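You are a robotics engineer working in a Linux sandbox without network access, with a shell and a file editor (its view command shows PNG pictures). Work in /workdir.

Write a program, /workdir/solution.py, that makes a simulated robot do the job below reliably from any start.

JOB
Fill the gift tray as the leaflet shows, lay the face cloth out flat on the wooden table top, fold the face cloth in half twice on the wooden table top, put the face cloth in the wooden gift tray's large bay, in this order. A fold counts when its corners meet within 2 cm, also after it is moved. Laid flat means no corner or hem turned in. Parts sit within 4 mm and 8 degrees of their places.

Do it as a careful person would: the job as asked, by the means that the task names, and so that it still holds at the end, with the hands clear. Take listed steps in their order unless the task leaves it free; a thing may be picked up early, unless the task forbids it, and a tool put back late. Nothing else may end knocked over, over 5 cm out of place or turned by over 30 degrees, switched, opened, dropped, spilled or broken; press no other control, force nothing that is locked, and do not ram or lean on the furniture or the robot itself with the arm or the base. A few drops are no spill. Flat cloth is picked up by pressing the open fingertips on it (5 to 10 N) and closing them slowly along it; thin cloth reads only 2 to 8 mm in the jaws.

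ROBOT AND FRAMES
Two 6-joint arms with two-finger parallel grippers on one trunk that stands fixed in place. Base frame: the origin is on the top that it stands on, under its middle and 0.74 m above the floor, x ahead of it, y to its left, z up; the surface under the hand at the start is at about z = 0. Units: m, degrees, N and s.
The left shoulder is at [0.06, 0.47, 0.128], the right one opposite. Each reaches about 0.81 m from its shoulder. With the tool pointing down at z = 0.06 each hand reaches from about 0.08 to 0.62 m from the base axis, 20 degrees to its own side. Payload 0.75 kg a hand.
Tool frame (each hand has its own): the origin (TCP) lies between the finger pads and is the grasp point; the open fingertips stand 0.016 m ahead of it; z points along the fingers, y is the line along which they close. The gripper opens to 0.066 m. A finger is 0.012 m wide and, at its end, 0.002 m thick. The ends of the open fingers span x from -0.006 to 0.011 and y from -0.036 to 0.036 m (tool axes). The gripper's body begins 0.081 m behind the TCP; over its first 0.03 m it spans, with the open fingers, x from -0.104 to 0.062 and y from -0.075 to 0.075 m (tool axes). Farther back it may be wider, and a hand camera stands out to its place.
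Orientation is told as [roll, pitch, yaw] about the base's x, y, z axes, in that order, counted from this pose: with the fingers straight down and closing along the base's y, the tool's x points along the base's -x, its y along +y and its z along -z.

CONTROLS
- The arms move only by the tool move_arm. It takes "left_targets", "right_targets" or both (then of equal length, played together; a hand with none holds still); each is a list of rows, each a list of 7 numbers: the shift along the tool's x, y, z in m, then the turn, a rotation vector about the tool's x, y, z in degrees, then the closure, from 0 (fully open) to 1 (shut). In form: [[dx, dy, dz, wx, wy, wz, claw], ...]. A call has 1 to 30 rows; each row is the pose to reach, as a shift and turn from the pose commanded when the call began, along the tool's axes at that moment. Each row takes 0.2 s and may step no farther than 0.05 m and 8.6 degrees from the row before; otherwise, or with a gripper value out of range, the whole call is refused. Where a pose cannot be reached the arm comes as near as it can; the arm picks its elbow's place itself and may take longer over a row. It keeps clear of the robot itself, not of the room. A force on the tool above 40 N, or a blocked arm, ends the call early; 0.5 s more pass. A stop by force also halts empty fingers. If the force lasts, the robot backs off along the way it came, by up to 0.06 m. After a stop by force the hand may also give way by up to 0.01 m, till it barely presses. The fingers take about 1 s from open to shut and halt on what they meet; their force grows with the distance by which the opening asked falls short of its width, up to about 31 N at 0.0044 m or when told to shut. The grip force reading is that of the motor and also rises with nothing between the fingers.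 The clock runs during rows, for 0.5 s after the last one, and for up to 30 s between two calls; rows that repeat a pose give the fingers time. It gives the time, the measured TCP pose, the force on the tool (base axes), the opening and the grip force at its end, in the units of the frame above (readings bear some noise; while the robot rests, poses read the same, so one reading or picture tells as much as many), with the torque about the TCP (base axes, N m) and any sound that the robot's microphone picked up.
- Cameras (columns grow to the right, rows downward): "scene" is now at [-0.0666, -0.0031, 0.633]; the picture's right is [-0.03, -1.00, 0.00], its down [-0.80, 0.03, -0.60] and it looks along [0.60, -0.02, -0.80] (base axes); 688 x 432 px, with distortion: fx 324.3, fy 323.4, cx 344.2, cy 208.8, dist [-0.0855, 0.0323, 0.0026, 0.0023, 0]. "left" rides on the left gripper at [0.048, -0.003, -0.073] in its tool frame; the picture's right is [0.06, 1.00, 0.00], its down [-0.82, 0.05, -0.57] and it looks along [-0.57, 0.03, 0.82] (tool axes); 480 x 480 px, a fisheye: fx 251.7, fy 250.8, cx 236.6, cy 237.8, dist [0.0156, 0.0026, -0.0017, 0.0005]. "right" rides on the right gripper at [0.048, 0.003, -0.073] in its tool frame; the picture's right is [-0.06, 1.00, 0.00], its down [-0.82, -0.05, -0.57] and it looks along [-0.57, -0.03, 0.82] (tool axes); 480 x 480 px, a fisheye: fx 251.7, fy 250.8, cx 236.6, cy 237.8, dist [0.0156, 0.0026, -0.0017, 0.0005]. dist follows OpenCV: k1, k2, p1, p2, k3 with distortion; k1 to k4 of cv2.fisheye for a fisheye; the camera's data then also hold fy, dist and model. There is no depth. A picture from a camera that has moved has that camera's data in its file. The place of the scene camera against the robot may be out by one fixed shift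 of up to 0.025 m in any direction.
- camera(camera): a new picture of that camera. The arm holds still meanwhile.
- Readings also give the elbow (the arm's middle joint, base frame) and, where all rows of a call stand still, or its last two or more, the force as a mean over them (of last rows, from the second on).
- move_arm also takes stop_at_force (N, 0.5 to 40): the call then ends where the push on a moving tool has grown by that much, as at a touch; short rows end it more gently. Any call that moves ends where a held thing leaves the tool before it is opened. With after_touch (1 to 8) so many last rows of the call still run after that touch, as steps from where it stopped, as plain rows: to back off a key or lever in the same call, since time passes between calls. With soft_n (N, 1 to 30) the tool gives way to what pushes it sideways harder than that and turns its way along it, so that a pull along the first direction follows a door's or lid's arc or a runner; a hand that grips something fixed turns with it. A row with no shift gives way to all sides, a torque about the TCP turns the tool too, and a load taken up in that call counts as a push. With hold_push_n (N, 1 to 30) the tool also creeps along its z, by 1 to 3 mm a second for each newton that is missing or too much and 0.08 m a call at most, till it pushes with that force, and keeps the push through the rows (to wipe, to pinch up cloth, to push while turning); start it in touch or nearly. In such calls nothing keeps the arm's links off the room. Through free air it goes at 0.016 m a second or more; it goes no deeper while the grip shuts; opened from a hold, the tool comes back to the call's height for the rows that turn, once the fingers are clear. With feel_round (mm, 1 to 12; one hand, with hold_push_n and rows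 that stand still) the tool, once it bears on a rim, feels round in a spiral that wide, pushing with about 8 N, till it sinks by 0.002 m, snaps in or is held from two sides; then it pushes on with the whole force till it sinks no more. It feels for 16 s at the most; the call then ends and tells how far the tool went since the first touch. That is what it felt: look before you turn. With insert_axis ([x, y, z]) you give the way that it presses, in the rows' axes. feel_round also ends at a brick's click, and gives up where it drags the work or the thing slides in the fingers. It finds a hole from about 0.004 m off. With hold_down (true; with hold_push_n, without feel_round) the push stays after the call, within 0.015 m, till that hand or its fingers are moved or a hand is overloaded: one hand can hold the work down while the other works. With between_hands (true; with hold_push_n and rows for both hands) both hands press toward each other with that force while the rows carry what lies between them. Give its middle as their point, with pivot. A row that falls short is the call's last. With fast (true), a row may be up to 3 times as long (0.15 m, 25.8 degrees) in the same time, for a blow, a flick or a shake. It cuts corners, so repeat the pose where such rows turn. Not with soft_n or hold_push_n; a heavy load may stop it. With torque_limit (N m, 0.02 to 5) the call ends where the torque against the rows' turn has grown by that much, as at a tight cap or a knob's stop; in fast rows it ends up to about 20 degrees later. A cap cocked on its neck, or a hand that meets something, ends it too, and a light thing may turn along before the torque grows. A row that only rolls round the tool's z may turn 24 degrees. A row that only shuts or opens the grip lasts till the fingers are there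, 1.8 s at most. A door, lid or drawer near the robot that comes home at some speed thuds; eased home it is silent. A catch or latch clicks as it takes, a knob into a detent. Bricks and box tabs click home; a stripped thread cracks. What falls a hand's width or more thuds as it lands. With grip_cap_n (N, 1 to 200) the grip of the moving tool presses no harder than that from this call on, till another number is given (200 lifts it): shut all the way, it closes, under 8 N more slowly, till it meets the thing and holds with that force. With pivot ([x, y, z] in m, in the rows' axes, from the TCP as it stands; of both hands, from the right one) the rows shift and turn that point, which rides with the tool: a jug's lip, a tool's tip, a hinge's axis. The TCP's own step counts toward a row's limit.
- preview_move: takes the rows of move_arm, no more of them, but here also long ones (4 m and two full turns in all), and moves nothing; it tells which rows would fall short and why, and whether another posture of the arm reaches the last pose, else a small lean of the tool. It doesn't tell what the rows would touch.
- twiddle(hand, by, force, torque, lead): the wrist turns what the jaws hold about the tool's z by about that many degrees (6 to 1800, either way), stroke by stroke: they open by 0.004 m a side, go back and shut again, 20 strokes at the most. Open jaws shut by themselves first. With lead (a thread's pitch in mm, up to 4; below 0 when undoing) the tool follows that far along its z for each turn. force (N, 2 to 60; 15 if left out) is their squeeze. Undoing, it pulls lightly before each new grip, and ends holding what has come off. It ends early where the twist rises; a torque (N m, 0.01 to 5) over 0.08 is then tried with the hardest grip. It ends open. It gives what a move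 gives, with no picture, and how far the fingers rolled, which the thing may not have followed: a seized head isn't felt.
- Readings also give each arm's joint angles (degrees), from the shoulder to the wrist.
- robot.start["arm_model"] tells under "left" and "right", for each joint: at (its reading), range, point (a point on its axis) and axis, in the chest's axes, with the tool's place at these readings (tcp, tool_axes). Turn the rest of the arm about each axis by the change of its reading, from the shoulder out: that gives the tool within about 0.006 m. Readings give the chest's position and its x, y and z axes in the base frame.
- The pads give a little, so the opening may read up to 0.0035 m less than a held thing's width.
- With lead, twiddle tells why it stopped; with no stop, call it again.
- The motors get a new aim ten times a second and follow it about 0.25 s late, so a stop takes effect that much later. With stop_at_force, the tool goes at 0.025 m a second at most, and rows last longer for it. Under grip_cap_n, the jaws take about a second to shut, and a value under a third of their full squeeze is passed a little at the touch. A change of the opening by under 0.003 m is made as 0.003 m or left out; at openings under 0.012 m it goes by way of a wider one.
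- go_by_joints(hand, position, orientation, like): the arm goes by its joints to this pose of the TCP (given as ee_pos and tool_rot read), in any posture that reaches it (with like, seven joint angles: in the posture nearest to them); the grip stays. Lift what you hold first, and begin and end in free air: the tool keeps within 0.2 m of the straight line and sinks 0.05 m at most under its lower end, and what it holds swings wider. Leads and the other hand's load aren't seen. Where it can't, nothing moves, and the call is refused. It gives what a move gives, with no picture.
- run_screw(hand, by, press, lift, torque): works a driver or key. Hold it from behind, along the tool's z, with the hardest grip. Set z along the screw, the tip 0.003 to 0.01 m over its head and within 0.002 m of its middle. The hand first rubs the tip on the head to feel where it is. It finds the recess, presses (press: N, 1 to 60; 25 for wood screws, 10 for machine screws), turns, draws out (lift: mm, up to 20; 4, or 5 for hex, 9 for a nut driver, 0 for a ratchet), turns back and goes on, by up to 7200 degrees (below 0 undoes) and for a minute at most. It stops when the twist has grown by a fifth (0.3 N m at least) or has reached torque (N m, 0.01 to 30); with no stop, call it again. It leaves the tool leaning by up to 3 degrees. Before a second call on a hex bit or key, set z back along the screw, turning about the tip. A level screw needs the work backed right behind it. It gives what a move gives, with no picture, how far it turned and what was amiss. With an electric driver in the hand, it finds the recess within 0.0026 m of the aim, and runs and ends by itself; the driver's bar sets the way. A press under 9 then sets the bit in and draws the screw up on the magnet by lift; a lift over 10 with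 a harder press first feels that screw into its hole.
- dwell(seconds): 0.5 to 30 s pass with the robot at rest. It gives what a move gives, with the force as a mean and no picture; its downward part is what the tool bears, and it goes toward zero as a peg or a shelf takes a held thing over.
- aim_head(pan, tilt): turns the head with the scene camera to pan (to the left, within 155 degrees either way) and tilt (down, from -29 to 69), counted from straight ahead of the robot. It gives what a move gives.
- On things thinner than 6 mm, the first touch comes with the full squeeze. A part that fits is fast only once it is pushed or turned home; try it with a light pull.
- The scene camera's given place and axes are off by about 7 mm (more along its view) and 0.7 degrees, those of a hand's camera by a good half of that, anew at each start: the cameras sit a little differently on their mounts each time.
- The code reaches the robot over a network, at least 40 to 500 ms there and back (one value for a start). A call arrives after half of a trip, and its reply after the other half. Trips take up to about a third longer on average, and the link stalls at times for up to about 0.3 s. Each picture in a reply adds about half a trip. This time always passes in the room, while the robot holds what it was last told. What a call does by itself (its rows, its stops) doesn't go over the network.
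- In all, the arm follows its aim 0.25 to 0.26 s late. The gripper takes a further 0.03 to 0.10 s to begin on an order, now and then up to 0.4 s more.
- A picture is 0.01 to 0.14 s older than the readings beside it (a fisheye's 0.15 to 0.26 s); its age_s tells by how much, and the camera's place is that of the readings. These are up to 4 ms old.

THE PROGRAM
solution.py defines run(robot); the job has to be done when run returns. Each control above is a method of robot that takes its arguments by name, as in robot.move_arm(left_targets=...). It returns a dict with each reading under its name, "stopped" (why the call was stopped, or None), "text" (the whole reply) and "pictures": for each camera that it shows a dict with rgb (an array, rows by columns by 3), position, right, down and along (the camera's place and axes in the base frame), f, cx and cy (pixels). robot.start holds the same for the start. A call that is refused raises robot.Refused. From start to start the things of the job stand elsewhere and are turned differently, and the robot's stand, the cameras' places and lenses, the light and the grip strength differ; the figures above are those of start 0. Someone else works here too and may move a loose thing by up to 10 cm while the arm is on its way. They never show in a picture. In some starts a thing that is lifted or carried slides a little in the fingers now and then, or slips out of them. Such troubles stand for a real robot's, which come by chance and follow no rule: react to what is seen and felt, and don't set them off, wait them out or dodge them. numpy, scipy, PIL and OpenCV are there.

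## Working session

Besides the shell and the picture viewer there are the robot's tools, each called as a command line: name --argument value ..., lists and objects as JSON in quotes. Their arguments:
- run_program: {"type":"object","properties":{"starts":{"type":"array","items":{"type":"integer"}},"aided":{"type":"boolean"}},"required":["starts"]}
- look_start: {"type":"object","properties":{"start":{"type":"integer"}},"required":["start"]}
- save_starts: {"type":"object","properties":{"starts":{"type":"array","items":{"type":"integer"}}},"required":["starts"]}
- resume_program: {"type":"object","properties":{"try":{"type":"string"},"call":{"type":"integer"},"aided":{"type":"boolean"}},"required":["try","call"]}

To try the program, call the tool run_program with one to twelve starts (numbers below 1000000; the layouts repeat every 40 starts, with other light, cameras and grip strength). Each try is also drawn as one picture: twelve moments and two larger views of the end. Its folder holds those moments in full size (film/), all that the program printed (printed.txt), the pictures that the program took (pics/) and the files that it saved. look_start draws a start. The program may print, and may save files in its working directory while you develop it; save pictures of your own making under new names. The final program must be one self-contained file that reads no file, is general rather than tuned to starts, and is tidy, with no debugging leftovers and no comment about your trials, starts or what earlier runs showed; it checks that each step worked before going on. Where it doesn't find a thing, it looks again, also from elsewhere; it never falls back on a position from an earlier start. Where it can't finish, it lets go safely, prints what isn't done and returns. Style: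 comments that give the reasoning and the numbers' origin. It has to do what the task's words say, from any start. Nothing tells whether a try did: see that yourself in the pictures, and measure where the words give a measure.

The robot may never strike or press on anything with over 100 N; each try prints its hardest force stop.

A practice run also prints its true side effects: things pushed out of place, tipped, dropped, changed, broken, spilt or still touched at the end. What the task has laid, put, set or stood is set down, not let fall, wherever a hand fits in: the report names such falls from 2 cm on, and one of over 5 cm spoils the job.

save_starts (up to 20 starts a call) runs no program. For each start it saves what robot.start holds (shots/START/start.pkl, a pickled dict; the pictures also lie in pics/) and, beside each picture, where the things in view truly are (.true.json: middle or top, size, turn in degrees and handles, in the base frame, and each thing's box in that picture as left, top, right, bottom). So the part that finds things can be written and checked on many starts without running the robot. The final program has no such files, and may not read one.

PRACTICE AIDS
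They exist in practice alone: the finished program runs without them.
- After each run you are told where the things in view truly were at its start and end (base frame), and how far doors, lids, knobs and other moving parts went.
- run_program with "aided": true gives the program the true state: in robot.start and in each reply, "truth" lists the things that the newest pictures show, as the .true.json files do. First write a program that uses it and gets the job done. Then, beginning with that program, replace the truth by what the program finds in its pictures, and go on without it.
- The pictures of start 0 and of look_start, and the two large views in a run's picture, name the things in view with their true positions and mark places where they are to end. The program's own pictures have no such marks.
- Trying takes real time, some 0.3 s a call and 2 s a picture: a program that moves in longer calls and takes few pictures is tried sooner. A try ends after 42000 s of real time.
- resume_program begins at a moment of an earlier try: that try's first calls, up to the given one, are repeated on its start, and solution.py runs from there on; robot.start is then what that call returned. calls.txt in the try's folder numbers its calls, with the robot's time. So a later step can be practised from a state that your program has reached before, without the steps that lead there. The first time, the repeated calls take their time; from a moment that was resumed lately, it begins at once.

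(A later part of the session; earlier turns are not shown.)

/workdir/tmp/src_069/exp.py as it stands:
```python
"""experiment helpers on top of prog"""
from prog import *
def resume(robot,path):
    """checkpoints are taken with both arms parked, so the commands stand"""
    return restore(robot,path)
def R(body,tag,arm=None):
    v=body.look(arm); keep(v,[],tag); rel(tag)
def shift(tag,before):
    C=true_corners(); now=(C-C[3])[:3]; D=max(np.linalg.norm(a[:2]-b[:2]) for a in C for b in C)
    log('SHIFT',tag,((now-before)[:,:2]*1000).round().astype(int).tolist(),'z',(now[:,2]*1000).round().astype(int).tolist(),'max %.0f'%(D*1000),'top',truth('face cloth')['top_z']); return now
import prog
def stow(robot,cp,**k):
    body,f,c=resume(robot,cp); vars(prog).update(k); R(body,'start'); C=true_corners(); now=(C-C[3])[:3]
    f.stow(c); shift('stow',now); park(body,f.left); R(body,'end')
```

```bash
cd /workdir && cat src/a_geom.py src/d_arm.py src/i_run.py
```

```text
import contextlib
import itertools

import cv2
import numpy as np
from scipy.optimize import least_squares
from scipy.spatial.transform import Rotation

# ----------------------------------------------------------------------------
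# Geometry.  Poses are 4 x 4 matrices in the base frame; angles are degrees.
# ----------------------------------------------------------------------------
FINGERS_DOWN = np.diag([-1.0, 1.0, -1.0])     # tool axes at roll = pitch = yaw = 0
UP = np.array([0.0, 0.0, 1.0])


def vec(*values):
    return np.array(values, float)


def unit(v):
    v = np.asarray(v, float)
    return v / np.maximum(np.linalg.norm(v, axis=-1, keepdims=True), 1e-12)


def at(xy, z):
    return vec(xy[0], xy[1], z)


def heading(v):
    return float(np.degrees(np.arctan2(v[1], v[0])))


def toward(angle):
    return vec(np.cos(np.radians(angle)), np.sin(np.radians(angle)))


def wrap(angle, period=360.0):
    return (angle + period / 2) % period - period / 2


def turn(rotvec):
    return Rotation.from_rotvec(rotvec, degrees=True).as_matrix()


def rotvec_of(R):
    return Rotation.from_matrix(R).as_rotvec(degrees=True)


def pose(p, R=None):
    T = np.eye(4)
    T[:3, 3] = p
    if R is not None:
        T[:3, :3] = R
    return T


def flat_pose(xy, z, yaw):
    return pose(at(xy, z), turn(UP * yaw))


def yaw_of(T):
    return heading(T[:2, 0])


def tilt_of(T):
    return float(np.degrees(np.arccos(np.clip(T[2, 2], -1, 1))))


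def apply(T, points):
    return points @ T[:3, :3].T + T[:3, 3]


def nudged(T, d):
    """T shifted by d[:3] and turned about its own origin by d[3:], both in base axes."""
    return pose(T[:3, 3] + d[:3], turn(d[3:6]) @ T[:3, :3])


def offset(T, T0):
    """The d for which nudged(T0, d) is T."""
    return np.r_[T[:3, 3] - T0[:3, 3], rotvec_of(T[:3, :3] @ T0[:3, :3].T)]


def tool_axes(rpy):
    return Rotation.from_euler('xyz', rpy, degrees=True).as_matrix() @ FINGERS_DOWN


def down(yaw, lean=0.0, lean_heading=0.0):
    """Tool axes with the fingers down, their tips swung by `lean` toward a heading."""
    return turn(lean * at(toward(lean_heading - 90), 0)) @ tool_axes([0, 0, yaw])


# ----------------------------------------------------------------------------
# Pictures
# ----------------------------------------------------------------------------
def tints(rgb):
    """Redness and blueness (logs of the ratios to green, blind to shade) and the light."""
    rgb = rgb + 4
    return np.log(rgb[..., 0] / rgb[..., 1]), np.log(rgb[..., 2] / rgb[..., 1]), rgb.max(-1)


class View:
    """One picture with its lens and the pose of its camera."""

    def __init__(self, picture):
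        self.rgb = np.asarray(picture['rgb'], np.float32)
        axes = np.column_stack([picture['right'], picture['down'], picture['along']])
        self.told = pose(picture['position'], Rotation.from_matrix(axes).as_matrix())
        self.T = self.told.copy()
        self.focal = vec(picture['f'], picture.get('fy', picture['f']))
        self.centre = vec(picture['cx'], picture['cy'])
        self.K = np.array([[self.focal[0], 0, self.centre[0]],
                           [0, self.focal[1], self.centre[1]], [0, 0, 1]])
        self.fisheye = 'fish' in str(picture.get('model'))
        self.dist = vec(*picture.get('dist', [0] * 5))

    def project(self, points, T=None):
        """Pixels of base-frame points (far outside the picture if behind the lens)."""
        T = self.T if T is None else T
        c = (points - T[:3, 3]) @ T[:3, :3]
        xy, z = c[..., :2], c[..., 2:]
        if self.fisheye:
            r = np.maximum(np.linalg.norm(xy, axis=-1, keepdims=True), 1e-9)
            a = np.minimum(np.arctan2(r, z), 1.5)
            m = xy / r * a * np.polyval([*self.dist[3::-1], 1], a * a)
        else:
            k1, k2, p1, p2, k3 = self.dist
            xy = np.clip(xy / np.maximum(z, 1e-6), -1.6, 1.6)
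            x, y = xy[..., :1], xy[..., 1:]
            r2 = x * x + y * y
            m = xy * np.polyval([k3, k2, k1, 1], r2) + np.concatenate(
                [2 * p1 * x * y + p2 * (r2 + 2 * x * x), p1 * (r2 + 2 * y * y) + 2 * p2 * x * y], -1)
        return m * self.focal + self.centre

    def rays(self, pixels):
        """Unit directions of pixels in the base frame."""
        pixels = np.asarray(pixels, float).reshape(-1, 1, 2)
        undistort = cv2.fisheye.undistortPoints if self.fisheye else cv2.undistortPoints
        m = undistort(pixels, self.K, self.dist)[:, 0] if len(pixels) else pixels[:, 0]
        return unit(np.column_stack([m, np.ones(len(m))])) @ self.T[:3, :3].T

    def on_level(self, pixels, z):
        """Where the pixels' rays meet the level plane at height z."""
        d, c = self.rays(pixels), self.T[:3, 3]
        return c + d * ((z - c[2]) / np.minimum(d[:, 2:], -1e-3))

    def shows(self, pixels, margin=4):
        h, w = self.rgb.shape[:2]
        u, v = pixels[..., 0], pixels[..., 1]
        inside = (u > margin) & (v > margin) & (u < w - 1 - margin) & (v < h - 1 - margin)
        if self.fisheye:        # the lens's image circle ends 1.07 rad off its axis
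            inside &= np.linalg.norm((pixels - self.centre) / self.focal, axis=-1) < 1.05
        return inside

    def sample(self, pixels, image=None):
        image = self.rgb if image is None else image
        pixels = pixels.astype(np.float32)
        return cv2.remap(image, pixels[..., 0], pixels[..., 1], cv2.INTER_LINEAR,
                         borderMode=cv2.BORDER_REPLICATE)

    def mask(self, test):
        return test(*tints(cv2.GaussianBlur(self.rgb, (0, 0), 0.8))).astype(np.uint8)
from c_things import *
# ----------------------------------------------------------------------------
# The arms.  All planning is done in true poses; an Arm turns them into commands,
# allowing for its joints' zero errors, their sag and their friction.
# ----------------------------------------------------------------------------
UPPER_ARM, FOREARM, HAND = vec(0.06, 0, 0.30), 0.30, 0.20       # links, from robot.start["arm_model"]
# The joints' ranges, narrowed so that neither the elbow (straight at 11) nor the wrist (at 0) gets stretched.
JOINT_LOW, JOINT_HIGH = vec(-170, -100, 24, -170, 15, -170), vec(170, 68, 172, 170, 122, 170)
WRIST_TO_TOOL = vec([0, 0, 1], [0, 1, 0], [-1, 0, 0])
FRICTION = vec(0.15, 0.5, 0.35, 0.25, 0.25, 0.2)    # degrees that each joint trails its aim, rather less than more
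FULL_OPENING = 0.066
FINGERTIP = vec(0.003, 0, 0.016)                    # middle of the fingers' ends, tool frame
TOUCH, SLIP = 'touch', 'slip'       # the stops of a move that are to be expected


class Trouble(Exception):
    """A step can't go on as planned."""


def claw_for(opening):
    return float(np.clip(1 - opening / FULL_OPENING, 0, 1))


def tips_at(xy, z, R):
    """The tool's pose that puts the middle of the fingertips there."""
    return pose(at(xy, z), R) @ pose(-FINGERTIP)


def tips_of(T):
    return apply(T, FINGERTIP)


def forward(shoulder, q):
    R = turn([0, 0, q[0]]) @ turn([0, q[1], 0])
    p = shoulder + R @ UPPER_ARM
    R = R @ turn([0, q[2] - 90, 0])
    p = p + FOREARM * R[:, 0]
    R = R @ Rotation.from_euler('XYX', q[3:], degrees=True).as_matrix()
    return pose(p + HAND * R[:, 0], R @ WRIST_TO_TOOL)


def inverse(shoulder, T):
    """Joint angles (elbow up) for a tool pose; beyond reach the arm comes out stretched."""
    w = T[:3, 3] - HAND * T[:3, 2] - shoulder
    upper, d = np.linalg.norm(UPPER_ARM), np.linalg.norm(w)
    rise = np.degrees(np.arcsin(w[2] / d))
    a, b = (np.degrees(np.arccos(np.clip((u * u + d * d - v * v) / (2 * u * d), -1, 1)))
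            for u, v in ((upper, FOREARM), (FOREARM, upper)))
    q0, q1 = heading(w), heading(UPPER_ARM[::2]) - rise - a
    q2 = 90 - q1 + b - rise
    M = (turn([0, 0, q0]) @ turn([0, q1 + q2 - 90, 0])).T @ T[:3, :3] @ WRIST_TO_TOOL.T
    wrist = np.arctan2(M[1, 0], -M[2, 0]), np.arccos(np.clip(M[0, 0], -1, 1)), np.arctan2(M[0, 1], M[0, 2])
    return np.r_[q0, q1, q2, np.degrees(wrist)]


class Arm:
    def __init__(self, side, start):
        self.side = side
        self.shoulder = vec(0.06, 0.47 if side == 'left' else -0.47, 0.128)
        self.zero_errors, self.shift = np.zeros(6), np.zeros(3)     # found by calibrate()
        self.sag = np.zeros(6)                                      # learnt from every free move
        self.update(start)
        self.command, self.claw = self.read, claw_for(self.width)
        self.aim, self.unsure = self.pose, False        # a stop leaves the command known only roughly
        self.told_mount = np.linalg.inv(self.read) @ View(start['pictures'][side]).told
        self.mount = self.told_mount

    def update(self, reply):
        self.read = pose(reply[self.side + '_ee_pos'], tool_axes(reply[self.side + '_tool_rot']))
        self.width, self.angles = reply[self.side + '_grip_width'], reply[self.side + '_joint angles']

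    def true(self, read):
        return pose(self.shift) @ forward(self.shoulder, inverse(self.shoulder, read) + self.zero_errors)

    @property
    def pose(self):
        return self.true(self.read)

    def joints(self, T):
        """What the joints read when the tool is truly at T."""
        return inverse(self.shoulder, pose(-self.shift) @ T) - self.zero_errors

    def reaches(self, T):
        q = self.joints(T)
        return bool(np.all((q > JOINT_LOW) & (q < JOINT_HIGH)))

    def way(self, T0, T):
        """The shift and turn from T0 to T; the long way round if the wrist's stop bars the short one."""
        d = offset(T, T0)
        if abs((self.joints(T) - self.joints(T0))[5] - d[3:] @ T0[:3, 2]) > 180:
            d[3:] -= 360 * unit(d[3:])
        return d

    def commands(self, poses):
        """Commands that lead each joint by its friction, in the direction that it has to go."""
        q = inverse(self.shoulder, self.read)
        lead = np.clip(inverse(self.shoulder, self.command) - q - self.sag, -FRICTION, FRICTION)
        out = []
        for T in poses:
            if not self.reaches(T) and self.reaches(self.aim):      # it may start out at full stretch
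                raise Trouble('the %s hand cannot reach %s' % (self.side, T[:3, 3].round(2)))
            q, before = self.joints(T), q
            lead = np.clip(lead + 4 * (q - before), -FRICTION, FRICTION)
            out.append(forward(self.shoulder, q + self.sag + lead))
        return out

    def learn_sag(self):
        """What a joint at rest in free air trails by beyond its friction is sag."""
        trail = inverse(self.shoulder, self.command) - inverse(self.shoulder, self.read)
        self.sag = np.clip(np.clip(self.sag, trail - FRICTION, trail + FRICTION), -3, 3)

    def fingers(self, tool=None):
        """The fingers as part of a scene: first their tips, then the rest."""
        tool = self.pose if tool is None else tool
        return [(finger_model(self.width, *span), tool) for span in ((-0.025, 0.016), (-0.06, -0.025))]


class Body:
    """The robot: both arms, their moves and the cameras."""

    def __init__(self, robot):
        self.robot = robot
        self.left, self.right = self.arms = Arm('left', robot.start), Arm('right', robot.start)
        self.scene_pose = None
        self.at_rest = True

    def call(self, control, **arguments):
        """Runs a control and takes in its readings.  Gives TOUCH or SLIP if it was stopped by one."""
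        reply = getattr(self.robot, control)(**arguments)
        self.at_rest = control == 'dwell'
        why = reply.get('stopped') or 'out of reach' * ('out of reach' in reply['text'])
        for arm in self.arms:
            arm.update(reply)
        if not why or 'as was asked' in why:
            return TOUCH if why else None
        log('  STOP', why[:120])  #dbg
        for arm in self.arms:       # any other stop ends the commands where the tools are
            arm.command, arm.aim = arm.read, arm.pose
        if 'left the' not in why:
            raise Trouble('an arm is held up')
        return SLIP

    def move(self, goals, step=0.04, rows=1, touching=False, **options):
        """Runs the arms through their waypoints together.  Gives why the move was stopped, or None.

        goals: {arm: [(pose or None, opening or None), ...]}, None keeping what is.
        """
        paths = {arm: [(arm.aim, arm.claw)] for arm in goals}
        for waypoints in zip(*goals.values()):
            legs = []
            for (arm, path), (T, opening) in zip(paths.items(), waypoints):
                T0, claw0 = path[-1]
                legs.append((path, T0, claw0, np.zeros(6) if T is None else arm.way(T0, T),
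                             0 if opening is None else claw_for(opening) - claw0))
            # Rows may be 0.05 m and 8.6 degrees; the margin is for the friction lead.
            n = int(np.ceil(max([rows] + [max(np.linalg.norm(d[:3]) / step, np.linalg.norm(d[3:]) / 6.5) - 1e-6
                                          for _, _, _, d, _ in legs])))
            for path, T0, claw0, d, closing in legs:
                path += [(nudged(T0, d * k / n), claw0 + closing * k / n) for k in range(1, n + 1)]
        plans = {arm: list(zip(arm.commands([T for T, _ in path[1:]]), path[1:])) for arm, path in paths.items()}
        for first in range(0, len(next(iter(plans.values()))), 30):
            stopped = self.play({arm: plan[first:first + 30] for arm, plan in plans.items()}, options)
            if stopped:
                return stopped
        if not touching:
            for arm in goals:
                if not (arm.unsure and self.rejoin(arm, arm.aim)):
                    arm.learn_sag()
        return None

    def play(self, plans, options):
        """One call of move_arm.  Rows count from the commanded pose, so that is kept track of."""
        targets = {}
        for arm, plan in plans.items():
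            steps = [(np.linalg.inv(arm.command) @ command, claw) for command, (_, claw) in plan]
            targets[arm.side + '_targets'] = [
                np.r_[D[:3, 3], rotvec_of(D[:3, :3]), np.clip(claw, 0, 1)].tolist() for D, claw in steps]
            arm.claw = steps[-1][1]
        stopped = self.call('move_arm', **targets, **options)
        for arm, plan in plans.items():
            arm.unsure |= bool(stopped)
            if not stopped:
                arm.command, (arm.aim, _) = plan[-1]
            elif stopped == TOUCH:      # that leaves the command on its way, as far as the tool has got
                command, aim = min([(arm.command, arm.aim)] + [(command, aim) for command, (aim, _) in plan],
                                   key=lambda pair: np.linalg.norm(offset(pair[1], arm.pose)[:3]))
                arm.command, arm.aim = command, aim
            log('   %s %s aim %s err %s w %.4f %s' % (arm.side[0], len(plan), mm(arm.aim[:3, 3]), mmdeg(offset(arm.pose, plan[-1][1][0])), arm.width, (stopped or '')[:150]))  #dbg
        return stopped

    def go(self, arm, *poses, opening=None, **options):
        return self.move({arm: [(T, opening) for T in poses]}, **options)

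    def settle(self, arms, within=0.001, tries=8):
        """Repeats the aims till friction has let the tools get there."""
        for _ in range(tries):
            gaps = {arm: offset(arm.pose, arm.aim) for arm in arms}
            off = [arm for arm, d in gaps.items() if np.linalg.norm(d[:3]) > within or np.linalg.norm(d[3:]) > 0.8]
            if any(np.linalg.norm(gaps[arm][:3]) > 0.02 for arm in off):
                raise Trouble('an arm is held up')      # pushing on would only press harder
            if not off or self.move({arm: [(None, None)] for arm in off}):
                return

    def grip(self, arms, opening, rows=1, **options):
        """Moves the fingers alone, so that a tool in touch keeps its push."""
        targets = {}
        for arm in arms:
            claws = np.linspace(arm.claw, arm.claw if opening is None else claw_for(opening), rows + 1)[1:]
            arm.claw = claws[-1]
            targets[arm.side + '_targets'] = [[0] * 6 + [float(claw)] for claw in claws]
        return self.call('move_arm', **targets, **options)

    def rejoin(self, arm, T):
        """A short free move by joints.  Unlike rows it names its end outright, so it settles the
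        commanded pose, which stops and pressing leave uncertain by a centimetre.  False if refused."""
        [command] = arm.commands([T])
        angles = Rotation.from_matrix(command[:3, :3] @ FINGERS_DOWN).as_euler('xyz', degrees=True)
        try:
            stopped = self.call('go_by_joints', hand=arm.side, position=command[:3, 3].tolist(),
                                orientation=angles.tolist(), like=arm.angles)
        except self.robot.Refused:      # as when the hands are close together
            return False
        if not stopped:
            arm.command, arm.aim, arm.unsure = command, T, False
        log('   %s rejoin aim %s err %s w %.4f %s' % (arm.side[0], mm(T[:3, 3]), mmdeg(offset(arm.pose, T)), arm.width, (stopped or '')[:150]))  #dbg
        return True

    def lift(self, arms, height):
        """Takes the hands up out of a touch, which has shifted their commands by an unknown height."""
        arms = [arm for arm in arms if not self.rejoin(arm, pose(UP * height) @ arm.pose)]
        if arms and not self.move({arm: [(pose(UP * (height + 0.01)) @ arm.pose, None)] for arm in arms}, touching=True):
            for arm in arms:
                shift = pose(UP * (arm.pose - arm.aim)[2, 3])
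                arm.command, arm.aim = shift @ arm.command, shift @ arm.aim

    def set_free(self):
        """After any trouble: sets down whatever the hands still hold, right below, and takes them clear."""
        shut = [arm for arm in self.arms if arm.claw > 0.99]
        holding = [arm for arm in shut if arm.width > 0.002]
        for _ in range(3 if holding else 0):    # the joints' friction can pass for a touch, but not thrice
            if not self.move({arm: [(pose(UP * min(0, 0.016 - tips_of(arm.pose)[2])) @ arm.pose, None)]
                              for arm in holding}, 0.005, touching=True, stop_at_force=6):
                break
        if shut:
            self.grip(shut, min(max(arm.width for arm in shut) + 0.03, FULL_OPENING))
        self.lift([arm for arm in self.arms if tips_of(arm.pose)[2] < 0.07], 0.06)
        self.lift([arm for arm in self.arms if np.linalg.norm(offset(arm.pose, arm.aim)[:3]) > 0.01], 0.01)

    def persist(self, step, tries):
        """Repeats a step till it tells that the work is done.  After trouble it lets go safely and goes on."""
        troubled = False
        for _ in range(tries):
            try:
                if troubled:
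                    self.set_free()
                troubled = False
                if step():
                    return True
            except (Trouble, self.robot.Refused) as trouble:
                print('Trying again, since', trouble)
                log('TROUBLE', trouble)  #dbg
                troubled = True
        return False

    def look(self, arm=None):
        """A balanced picture, from a hand or else the head, with its camera's true pose."""
        if not self.at_rest and arm:        # a hand's picture is up to 0.26 s old
            self.call('dwell', seconds=0.5)
        name = arm.side if arm else 'scene'
        view = View(self.robot.camera(camera=name)['pictures'][name])
        if arm:
            view.read = view.told @ np.linalg.inv(arm.told_mount)
            view.tool = arm.true(view.read)
            view.T = view.tool @ arm.mount
        elif self.scene_pose is not None:
            view.T = self.scene_pose
        return balance(view)
from h_cloth import *
# ----------------------------------------------------------------------------
# The job
# ----------------------------------------------------------------------------
def run(robot):
    body = Body(robot)
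    to_do = ['fill the gift tray', 'spread the face cloth, fold it twice and put it in the large bay']
    try:
        filler = Filler(body, calibrate(body))
        checkpoint('cal', body, filler.tray)  #dbg
        filler.survey()
        filler.fill()
        checkpoint('filled', body, filler)  #dbg
        to_do = to_do[1:]
        Folder(body, filler).fold_and_stow()
        to_do = ['put a part back that has left its place in the gift tray']
        filler.inspect()
        filler.fill()       # moves nothing if that look has found all in place
        print('The gift tray is filled, with the folded face cloth in its large bay.')
    except (Trouble, robot.Refused) as trouble:
        print('Not done: %s.  Reason: %s.' % ('; '.join(to_do), trouble))
        log('GAVE UP', trouble)  #dbg
    try:
        body.set_free()
        park(body, *body.arms)
    except (Trouble, robot.Refused) as trouble:
        print('The hands could not be taken clear: %s.' % trouble)
    body.look(); rel('end'); final_parts()  #dbg
```

```bash
cd /workdir && cat src/dbgtools.py src/exp.py tmp/main_q.py tmp/queue.txt tmp/fs.py tmp/main_cloth.py tmp/main_drop2.py; cat src/g_outline.py
```

```text
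"""Development only: logging and overlays."""
import time, pickle
_f=None; _t0=time.time(); KEPT=[]; STATE={'calls':0,'time':0,'truth':{}}
def log(*a):
    global _f
    if _f is None: _f=open('log.txt','w')
    print('%3d %5.1f'%(STATE['calls'],STATE['time']),*a,file=_f,flush=True)
def mm(v): return '['+' '.join('%.1f'%(1000*x) for x in v)+']'
def mmdeg(d): return mm(d[:3])+'('+' '.join('%.1f'%x for x in d[3:])+')'
def keep(view,scene,tag,fitted=(0,),marks=()):
    im=np.clip(view.rgb,0,255).astype(np.uint8)[:,:,::-1].copy(); k=2
    im=cv2.resize(im,None,fx=k,fy=k,interpolation=cv2.INTER_CUBIC)
    pt=lambda a:tuple(int(round(((q+.5)*k-.5)*16)) for q in a)
    for w in (fitted if scene else ()):
        P,n,f,wt=find_edges(view,[scene[w]]+scene[:w]+scene[w+1:],2); u=view.project(apply(scene[w][1],P))
        for a,b in zip(u,f):
            g=np.linalg.norm(a-b); cv2.circle(im,pt(a),20,(0,0,255) if np.isnan(g) else (0,255,0) if g<1 else (0,255,255),-1,cv2.LINE_AA,4)
    for i,P in enumerate(marks):
        for a in view.project(np.atleast_2d(P)): cv2.circle(im,pt(a),36,[(0,255,0),(0,0,255),(255,255,0),(0,255,255)][i%4],-1,cv2.LINE_AA,4)
    if view.fisheye: im=cv2.rotate(im,cv2.ROTATE_180)
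    KEPT.append(tag); cv2.imwrite('k%03d_%s.jpg'%(STATE['calls'],tag.replace(' ','')),im,[1,88])
class Spy:
    def __init__(s,robot):
        s._r=robot; s.start=robot.start; s.Refused=robot.Refused; s._see(robot.start)
        s._f=None if isinstance(robot,Replay) else open('rec.pkl','wb'); s._rec('start',{},robot.start)
    def _rec(s,n,k,r):
        if s._f: pickle.dump((n,k,dict(r)),s._f); s._f.flush()
    def _see(s,r):
        STATE['time']=r.get('time',STATE['time']); STATE['reply']=r
        for t in r.get('truth') or []: STATE['truth'][t['name']]=t
    def __getattr__(s,n):
        f=getattr(s._r,n)
        def g(**k):
            r=f(**k); STATE['calls']+=1; s._see(r); s._rec(n,k,r); return r
        return g
def checkpoint(name,*objs):
    body=objs[0]; r=body.robot; body.robot=None; pickle.dump((STATE['calls'],objs),open('cp_%s.pkl'%name,'wb')); body.robot=r; log('CHECKPOINT',name)
def restore(robot,path):
    n,objs=pickle.load(open('/workdir/runs/'+path,'rb')); objs[0].robot=Spy(robot); STATE['calls']=n; return objs
def truth(name):
    return STATE['truth'].get(name)
def records(run):
    import glob
    f=open(sorted(glob.glob('/workdir/runs/%s*/rec.pkl'%run))[-1],'rb'); out=[]
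    while True:
        try: out.append(pickle.load(f))
        except EOFError: return out
class Replay:
    Refused=KeyError
    def __init__(s,run,skip=0): s.r=records(run); s.i=skip; s.start=s.r[skip][2]
    def __getattr__(s,n):
        def g(**k):
            s.i+=1; m,_,r=s.r[s.i]; assert m==n,(s.i,m,n); return r
        return g
def keep_outline(view,o,tag,z=0.003,marks=()):
    """the picture rectified to the table, seen from above (x up, y left)"""
    m=o.middle; n=260; k=0.001
    g=np.stack(np.meshgrid(np.arange(-n,n),np.arange(-n,n)),-1); P=np.dstack([m[0]-g[...,1]*k,m[1]-g[...,0]*k,np.full(g.shape[:2],z)])
    im=np.clip(view.sample(view.project(P)),0,255).astype(np.uint8)[:,:,::-1].copy()
    pt=lambda p:(int(round(n-(p[1]-m[1])/k)),int(round(n-(p[0]-m[0])/k)))
    for p,c in zip(o.points[::2],o.clear[::2]): cv2.circle(im,pt(p),0,(0,255,0) if c else (0,0,255),-1)
    for c in o.corners: cv2.line(im,pt(c.xy),pt(c.inside(.02)),(0,255,255),1); cv2.putText(im,'%.0f/%.1f'%(c.angle,c.rough*1000),pt(c.inside(.03)),0,.4,(255,255,255),1)
    for i,p in enumerate(marks): cv2.circle(im,pt(p),2,[(0,255,0),(0,0,255),(255,255,0),(0,255,255)][i%4],-1)
    cv2.imwrite('k%03d_%s.jpg'%(STATE['calls'],tag.replace(' ','')),im,[1,90])
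def true_corners():
    t=truth('face cloth'); return None if t is None else np.array(t['own_corners'])
def note_cloth(tag,view,o):
    C=true_corners(); keep_outline(view,o,tag,marks=[] if C is None else C)
    if C is not None:
        near=[(int(np.linalg.norm(C[:,:2]-c.xy,axis=1).argmin()),c) for c in o.corners]
        log('  see',tag,'area %.4f'%o.area,' '.join('c%d%s'%(i,mm(c.xy-C[i,:2])) for i,c in near),'| true',(C*1000).round().astype(int).tolist(),truth('face cloth').get('lies_open'))
def note_head(body,tag):
    v=body.look()
    try: note_cloth(tag,v,Outline(v))
    except Trouble: pass
def rel(tag):
    C=true_corners()
    if C is None: return
    D=max(np.linalg.norm(a[:2]-b[:2]) for a in C for b in C); t=truth('face cloth')
    log('REL',tag,((C-C[3])*1000).round().astype(int)[:3].tolist(),mm(C[3]),'max %.0f'%(D*1000),'top',t['top_z'],t.get('lies_open'))
def variant():
    import os
    return int(os.getcwd().split('start')[-1].split('/')[0]) if 'start' in os.getcwd() else 0
def final_parts():
    t=truth('wooden gift tray')
    if t is None: return
    T=flat_pose(t['centre'],0,t['yaw']); o=''
    for n,s in (('slatted soap dish',OBLONG_POCKET),('blossom bath soap',OBLONG_POCKET),('hand balm tin',ROUND_POCKET)):
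        p=truth(n); d=apply(np.linalg.inv(T),np.array(p['centre']))-at(s,0); o+=' %s %s y%.0f t%.0f'%(n.split()[-1],mm(d).replace('.0',''),wrap(p['yaw']-t['yaw'],180),p['tilt'])
    log('PARTS',o)
NAMES={'soap dish':'slatted soap dish','soap':'blossom bath soap','tin':'hand balm tin'}
def frame_off(f):
    t=truth('wooden gift tray'); return at(f.tray[:2,3]-t['centre'][:2],0)
def note_located(f,part,views,T,agreement):
    t=truth(NAMES[part.name]); c=apply(T,UP*part.height/2); ims=[]
    log('LOCATED',part.name,'%.2f'%agreement,len(views),mm(c),'tilt %.0f'%tilt_of(T),'' if t is None else '/%d err %s'%(t['tilt'],mm(c-t['centre']-frame_off(f))))
    for v in views:
        cc=v.project(c); h=0.07*v.focal[0]/np.linalg.norm(c-v.T[:3,3]); sg=-1 if v.fisheye else 1
        im=np.clip(v.sample(cc+sg*np.stack(np.meshgrid(*[np.linspace(-h,h,200)]*2),-1)),0,255).astype(np.uint8)[:,:,::-1].copy()
        P=apply(T,part.skin.points+part.skin.middle); vis=np.sum((part.skin.normals@T[:3,:3].T)*(P-v.T[:3,3]),1)<0
        for p,top in zip(v.project(P[vis]),part.skin.normals[vis,2]>0.9):
            q=((p-cc)*sg/h+1)*99.5; cv2.circle(im,(int(round(q[0])),int(round(q[1]))),0,[(255,0,0),(0,255,255)][int(top)],-1)
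        ims.append(im)
    cv2.imwrite('k%03d_loc.jpg'%STATE['calls'],np.hstack(ims),[1,92])
def note_part(f,part,tag):
    if truth('wooden gift tray') is None: return
    f.body.look(); t=truth(NAMES[part.name])
    log('   part',tag,'middle in tool',mm(apply(np.linalg.inv(f.arm.pose),t['centre']+frame_off(f))-FINGERTIP),'tilt',t['tilt'],t.get('foot_top_z'))
import prog
from prog import *
def stow(robot,cp,trace=False,**g):
    body,f,corners=restore(robot,cp+'/cp_step2.pkl'); prog.__dict__.update(g); log('EXP',cp,g)
    for a in body.arms: a.unsure=False
    if trace:
        carry=f.carry
        def traced(paths,step=0.025,touching=False):
            if not touching: return carry(paths,step,touching)
            P=paths[f.left]; P=P[:2]+[nudged(P[1],offset(P[2],P[1])*u) for u in (.33,.67)]+P[2:]
            for T in P:
                carry({f.left:[T]},step,touching); body.look(); C=true_corners(); t=tips_of(f.left.pose)-frame_off(f.filler)
                log('TR tips',mm(t),'c0..3 from tips',((C-at(t,0))*1000).round().astype(int).tolist())
        f.carry=traced
    f.stow(corners); body.look(); rel('end')
def cut(robot,run,call,ks):
    R=records(run); n,k,r=R[call]; rows=k['left_targets']; s=Spy(robot); log('rows',len(rows))
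    r=s.move_arm(left_targets=rows[:ks]); t=tips_of(pose(r['left_ee_pos'],tool_axes(r['left_tool_rot'])))
    v=View(s.camera(camera='left')['pictures']['left']); keep(balance(v),[],'cut'); s.camera(camera='scene'); C=true_corners()
    log('TR',ks,'tips',mm(t),(C*1000).round().astype(int).tolist())
def run(robot):
    import importlib, exp
    L=open('/workdir/tmp/queue.txt').read().strip().split('\n'); open('/workdir/tmp/queue.txt','w').write('\n'.join(L[1:])+'\n')
    log('EXP',L[0])
    try: eval(L[0],vars(exp),{'robot':robot})
    except (Trouble,robot.Refused) as t: log('GAVE UP',t)
cut(robot,'070_start21',238,14)
cut(robot,'070_start21',238,20)
import sys,re,glob,numpy as np,ast
# fs.py run... : fold statistics in the cloth's own frame
def rel(l):
    m=re.search(r'REL (\w+) (\[\[.*?\]\]) \[(.*?)\]',l); c3=np.array([float(x) for x in m[3].split()]); return np.vstack([np.array(ast.literal_eval(m[2]))+c3,c3])
def f(v): return '('+','.join('%3.0f'%x for x in v)+')'
A={k:[] for k in ('f1L','f1R','e2','c1','st','end')}
for run in sys.argv[1:]:
  for d in sorted(glob.glob('/workdir/runs/%s*/log.txt'%run)):
    L=open(d).read().split('\n'); R={}; W={}; stage=None; N={}
    for l in L:
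        if ' REL ' in l:
            t=l.split(' REL ')[1].split()[0]; R[t]=rel(l)
            if t.startswith('step'): stage=t; W[t]=[]
        if ' pinched ' in l and ' w ' in l and stage: W[stage].append(float(l.split(' w ')[1].split()[0])*1000)
        if 'NOTE' in l and stage: N.setdefault(stage,[]).append(l.split('NOTE')[1].strip())
    o=d.split('/')[-2].replace('_start','/').ljust(8)
    if 'step1' in R:
        C=R['step1']; y=(C[3]-C[0])[:2]; y/=np.linalg.norm(y); M=np.array([[y[1],-y[0]],y])
        a,b=M@(C[2]-C[3])[:2],M@(C[1]-C[0])[:2]; A['f1L'].append(a); A['f1R'].append(b)
        o+=' F1 w%s L%s R%s'%(f(W.get('step0',[])),f(a),f(b))
        if 'step0' in R and 'laid1' in R: o+=' drift%s'%f([(M@(C[k]-R['laid1'][k])[:2])[0] for k in (3,0)])
        if 'step2' in R:
            C=R['step2']; e=[M@(C[k]-C[3])[:2] for k in range(3)]; A['e2'].append(e[0]); A['c1'].append(e[1]); mx=lambda C:max(np.linalg.norm((p-q)[:2]) for p in C for q in C)
            o+=' | F2 w%s c0%s c1%s c2%s max %2.0f'%(f(W['step1']),*map(f,e),mx(C))
            if 'end' in R:
                E=R['end']; A['st'].append((E[0]-E[3])[:2]-e[0]); A['end'].append([mx(C),mx(E)]); o+=' | ST w%s d0%s d2%s max %2.0f'%(f(W['step2']),f((E[0]-E[3])[:2]-e[0]),f((E[2]-E[3])[:2]-e[2]),mx(E))
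    print(o,' '.join('; '.join(v) for v in N.values()),' '.join(l.split('TROUBLE')[1][:40] for l in L if 'TROUBLE' in l)[:90])
print(' '.join('%s %s+-%s'%(k,f(np.mean(v,0)),f(np.std(v,0))) for k,v in A.items() if v))
def run(robot):
    body=Body(Spy(robot)); tray=calibrate(body); checkpoint('cal',body,tray)
    f=Folder(body,Filler(body,tray))
    try:
        f.fold_and_stow(); f.overview(5); rel('end')
    except (Trouble,robot.Refused) as t:
        log('GAVE UP',t); body.look()
def run(robot):
    body=Body(Spy(robot)); tray=calibrate(body); f=Filler(body,tray); v=variant(); rng=np.random.default_rng(v); arm=body.left
    f.survey(); forced=v%40>=30; left={'soap dish':int(v%3==0),'soap':int(v%3!=0),'tin':1+(v%2)}; put=f.put
    def dropper(part,held):
        if not left[part.name]: return put(part,held)
        left[part.name]-=1; origin=arm.pose@held
        goal=f.place_of(part,pose(np.zeros(3),down(0,LEAN))@held); u=rng.uniform(0.35,0.8)
        P=goal.copy(); P[:3,3]=at(origin[:2,3]+u*(goal-origin)[:2,3],CARRY_HEIGHT+0.01*(part is not f.dish))
        T=P@np.linalg.inv(held)
        if forced: T=nudged(T,np.r_[0,0,0.03+0.02*rng.random(),rng.choice([-50,50]),0,0])
        if not arm.reaches(T): T=P@np.linalg.inv(held)
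        f.travel(T,T[2,3],step=0.025); body.grip([arm],FULL_OPENING); log('DROP',part.name); checkpoint('drop%d'%STATE['calls'],body,tray)
    f.put=dropper
    try: f.fill()
    except Trouble as e: log('GAVE UP',e)
    park(body,arm); body.look(); final_parts()
from f_parts import *
# ----------------------------------------------------------------------------
# Seeing the cloth: its outline on the table, its corners and edges.
# ----------------------------------------------------------------------------
SIDE = 0.300        # of the square cloth
LAYER = 0.006       # height that each layer adds


def line_through(points):
    """Middle, direction (first point to last) and largest deviation of the best line."""
    middle = points.mean(0)
    direction = np.linalg.svd(points - middle, full_matrices=False)[2][0]
    direction = direction * np.sign(direction @ (points[-1] - points[0]) + 1e-12)
    return middle, direction, np.abs((points - middle) @ left_of(direction)).max()


def left_of(v):
    return vec(-v[1], v[0])


def crossing(first, second):
    (a, u, _), (b, v, _) = first, second
    return a + u * ((b - a) @ left_of(v)) / (u @ left_of(v) + 1e-12)


class Corner:
    """A convex corner.  Going round counter-clockwise, one edge comes in and one goes out."""

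    def __init__(self, coming, going):
        self.xy = crossing(coming, going)
        self.edges = going[1], -coming[1]               # both pointing away from it
        self.inward = unit(going[1] - coming[1])
        self.angle = wrap(heading(self.edges[1]) - heading(self.edges[0]))
        self.rough = coming[2] + going[2]

    def inside(self, depth):
        return self.xy + depth * self.inward


class Outline:
    """The cloth's footprint as one picture shows it, for cloth between the heights z0 and z1.

    Only the part within `reach` of `around`, along x and y, is traced.
    """
    STEP = 0.002

    def __init__(self, view, z0=0.0, z1=LAYER, around=(0.3, 0.0), reach=0.8):
        count, labels, stats, _ = cv2.connectedComponentsWithStats(
            cv2.morphologyEx(view.mask(is_purple), cv2.MORPH_OPEN, np.ones((3, 3))))
        if count < 2 or stats[1:, 4].max() < 300:
            raise Trouble('the face cloth is not in sight')
        patch = (labels == 1 + stats[1:, 4].argmax()).astype(np.uint8)
        # Blue over green is +0.28 on the cloth and -0.17 on wood, in sun or shade; the edge lies half way.
        green, blue = view.rgb[..., 1], view.rgb[..., 2]
        purple = np.where(cv2.dilate(patch, np.ones((5, 5))), (blue - green) / (blue + green + 20) - 0.05, -0.2)
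        pixels = np.stack(np.meshgrid(*map(np.arange, patch.shape[::-1])), -1)
        # The hand is black, or grey where it shines; so is the cloth's rim in the shade, but only as a thin line.
        soft = cv2.blur(view.rgb, (3, 3))
        hand = (soft.max(-1) < np.where(soft[..., 0] - soft[..., 2] < 16, 110, 62)) & (patch == 0)
        hand = cv2.morphologyEx(hand.astype(np.uint8), cv2.MORPH_OPEN, np.ones((5, 5)))
        hidden = cv2.dilate(hand | ~view.shows(pixels, 2), np.ones((9, 9)))
        # The silhouette is the footprint smeared along the line of sight; what the views
        # of it on the lowest and the highest level have in common is the footprint.
        spots = view.on_level(pixels[patch > 0][::7], z0)[:, :2]
        origin, end = np.clip([spots.min(0) - 0.02, spots.max(0) + 0.02], vec(*around) - reach, vec(*around) + reach)
        if min(end - origin) < 0.02:
            raise Trouble('the face cloth is not where it was')
        grid = origin + 0.001 * np.stack(np.meshgrid(*map(np.arange, (end - origin) / 0.001)), -1)
        levels = [view.project(np.dstack([grid, np.full(grid.shape[:2], z)])) for z in (z0, z1)]
        inside = np.min([view.sample(level, purple.astype(np.float32)) for level in levels], 0) > 0
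        contours = cv2.findContours(inside.astype(np.uint8), cv2.RETR_EXTERNAL, cv2.CHAIN_APPROX_NONE)[0]
        if not contours:
            raise Trouble('the face cloth is not in sight')
        contour = max(contours, key=cv2.contourArea)
        self.area = cv2.contourArea(contour) * 1e-6
        ring = contour[::int(np.sign(cv2.contourArea(contour, True))) or 1, 0]
        ring = origin + 0.001 * np.mean([np.roll(ring, k, 0) for k in range(-2, 3)], 0)
        run = np.r_[0, np.cumsum(np.linalg.norm(np.diff(ring, axis=0), axis=1))]
        self.points = np.column_stack([np.interp(np.arange(0, run[-1], self.STEP), run, c) for c in ring.T])
        seen = view.project(np.column_stack([self.points, np.full(len(self.points), (z0 + z1) / 2)]))
        # It isn't the cloth's own edge where a finger or a border cuts it off.
        self.clear = (view.sample(seen[None], hidden)[0] == 0) & (np.abs(self.points - around).max(1) < reach - 0.003)
        self.view, self.top, self.middle = view, z1, self.points.mean(0)
        self.corners = self.find_corners()

    def stretch(self, start, near, far):
        """The line through the outline between two distances from point `start`; None if it is hidden."""
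        ks = (start + np.arange(round(near / self.STEP), round(far / self.STEP) + 1)) % len(self.points)
        return line_through(self.points[ks[self.clear[ks]]]) if self.clear[ks].mean() > 0.6 else None

    def find_corners(self):
        """Corners of about a right angle, judged by the edges from 8 to 50 mm away."""
        before, after = (np.roll(self.points, k, 0) - self.points for k in (12, -12))
        bend = np.sum(unit(before) * unit(after), 1)
        corners = []
        for i in np.flatnonzero((bend > -0.5) & (bend >= np.max([np.roll(bend, k) for k in range(-12, 13)], 0))):
            coming, going = self.stretch(i, -0.05, -0.008), self.stretch(i, 0.008, 0.05)
            if coming and going:
                corner = Corner(coming, going)
                if 60 < corner.angle < 115 and np.linalg.norm(corner.xy - self.points[i]) < 0.012:
                    corners.append(corner)
        return corners

    def rectangle(self, depth, width, within):
        """Its corners, counter-clockwise from the near left one, if it is a rectangle of about that size."""
        box = cv2.boxPoints(cv2.minAreaRect(self.points.astype(np.float32)))
        count = len(self.points)
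        marks = sorted(np.linalg.norm(self.points - corner, axis=1).argmin() for corner in box)
        spans = [np.arange(a + 4, b - 3) % count for a, b in zip(marks, marks[1:] + [marks[0] + count])]
        if min(map(len, spans)) < 10:
            return None
        lines = [line_through(self.points[span]) for span in spans]
        corners = np.array([crossing(lines[i - 1], lines[i]) for i in range(4)])
        corners = np.roll(corners, -(corners @ (-1, 1)).argmax(), 0)
        sides = np.linalg.norm(np.roll(corners, -1, 0) - corners, axis=1)
        log('  rectangle', mm(sides), 'stray', mm([line[2] for line in lines]), mm(corners[0]), '%.0f' % heading(corners[0] - corners[1]))  #dbg
        fits = np.abs(sides - (width, depth) * 2).max() < within and max(line[2] for line in lines) < within
        return corners if fits else None

    def corner_near(self, xy):
        near = [c for c in self.corners if np.linalg.norm(c.xy - xy) < 0.03]
        if not near:
            raise Trouble("the face cloth's corner is not where it was")
        return min(near, key=lambda c: np.linalg.norm(c.xy - xy))

    def distance_from(self, other):
        """How near the other outline four fifths of this one's clear points are."""
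        gaps = np.linalg.norm(self.points[self.clear, None] - other.points, axis=2).min(1)
        return np.percentile(gaps, 80) if len(gaps) else np.inf

    def deviation(self, a, b):
        """How far the outline strays at most from the straight edge between two points."""
        way = a + np.linspace(0.05, 0.95, 30)[:, None] * (b - a)
        return np.linalg.norm(way[:, None] - self.points, axis=2).min(1).max()

    def extent(self, origin, direction, within):
        """How far the outline reaches from `origin` along `direction`, in a strip of half-width `within`."""
        along, across = (self.points - origin) @ direction, (self.points - origin) @ left_of(direction)
        strip = (np.abs(across) < within) & (along > 0)
        if (strip & self.clear).sum() < within / self.STEP:
            raise Trouble("the face cloth's edge is hidden")
        return np.median(along[strip & self.clear])

    def is_rolled(self, corners):
        """Whether a hem lies rolled back on top of the folded cloth, whose corners are given.

        A roll's flank changes the brightness by a sixth or more within 6 mm, smooth cloth by a twenty-fifth.
        """
        u, v = np.meshgrid(np.linspace(0.2, 0.8, 90), np.linspace(0.1, 0.7, 90))
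        grid = corners[0] + u[..., None] * (corners[1] - corners[0]) + v[..., None] * (corners[3] - corners[0])
        light = np.log(self.view.sample(self.view.project(np.dstack([grid, np.full(u.shape, self.top)]))).sum(-1) + 1)
        light = cv2.GaussianBlur(light, (0, 0), 1.5, sigmaY=4)
        log('  rolled %.2f' % np.median(np.abs(light[:, 6:] - light[:, :-6]).max(1)))  #dbg
        return np.median(np.abs(light[:, 6:] - light[:, :-6]).max(1)) > 0.09
```

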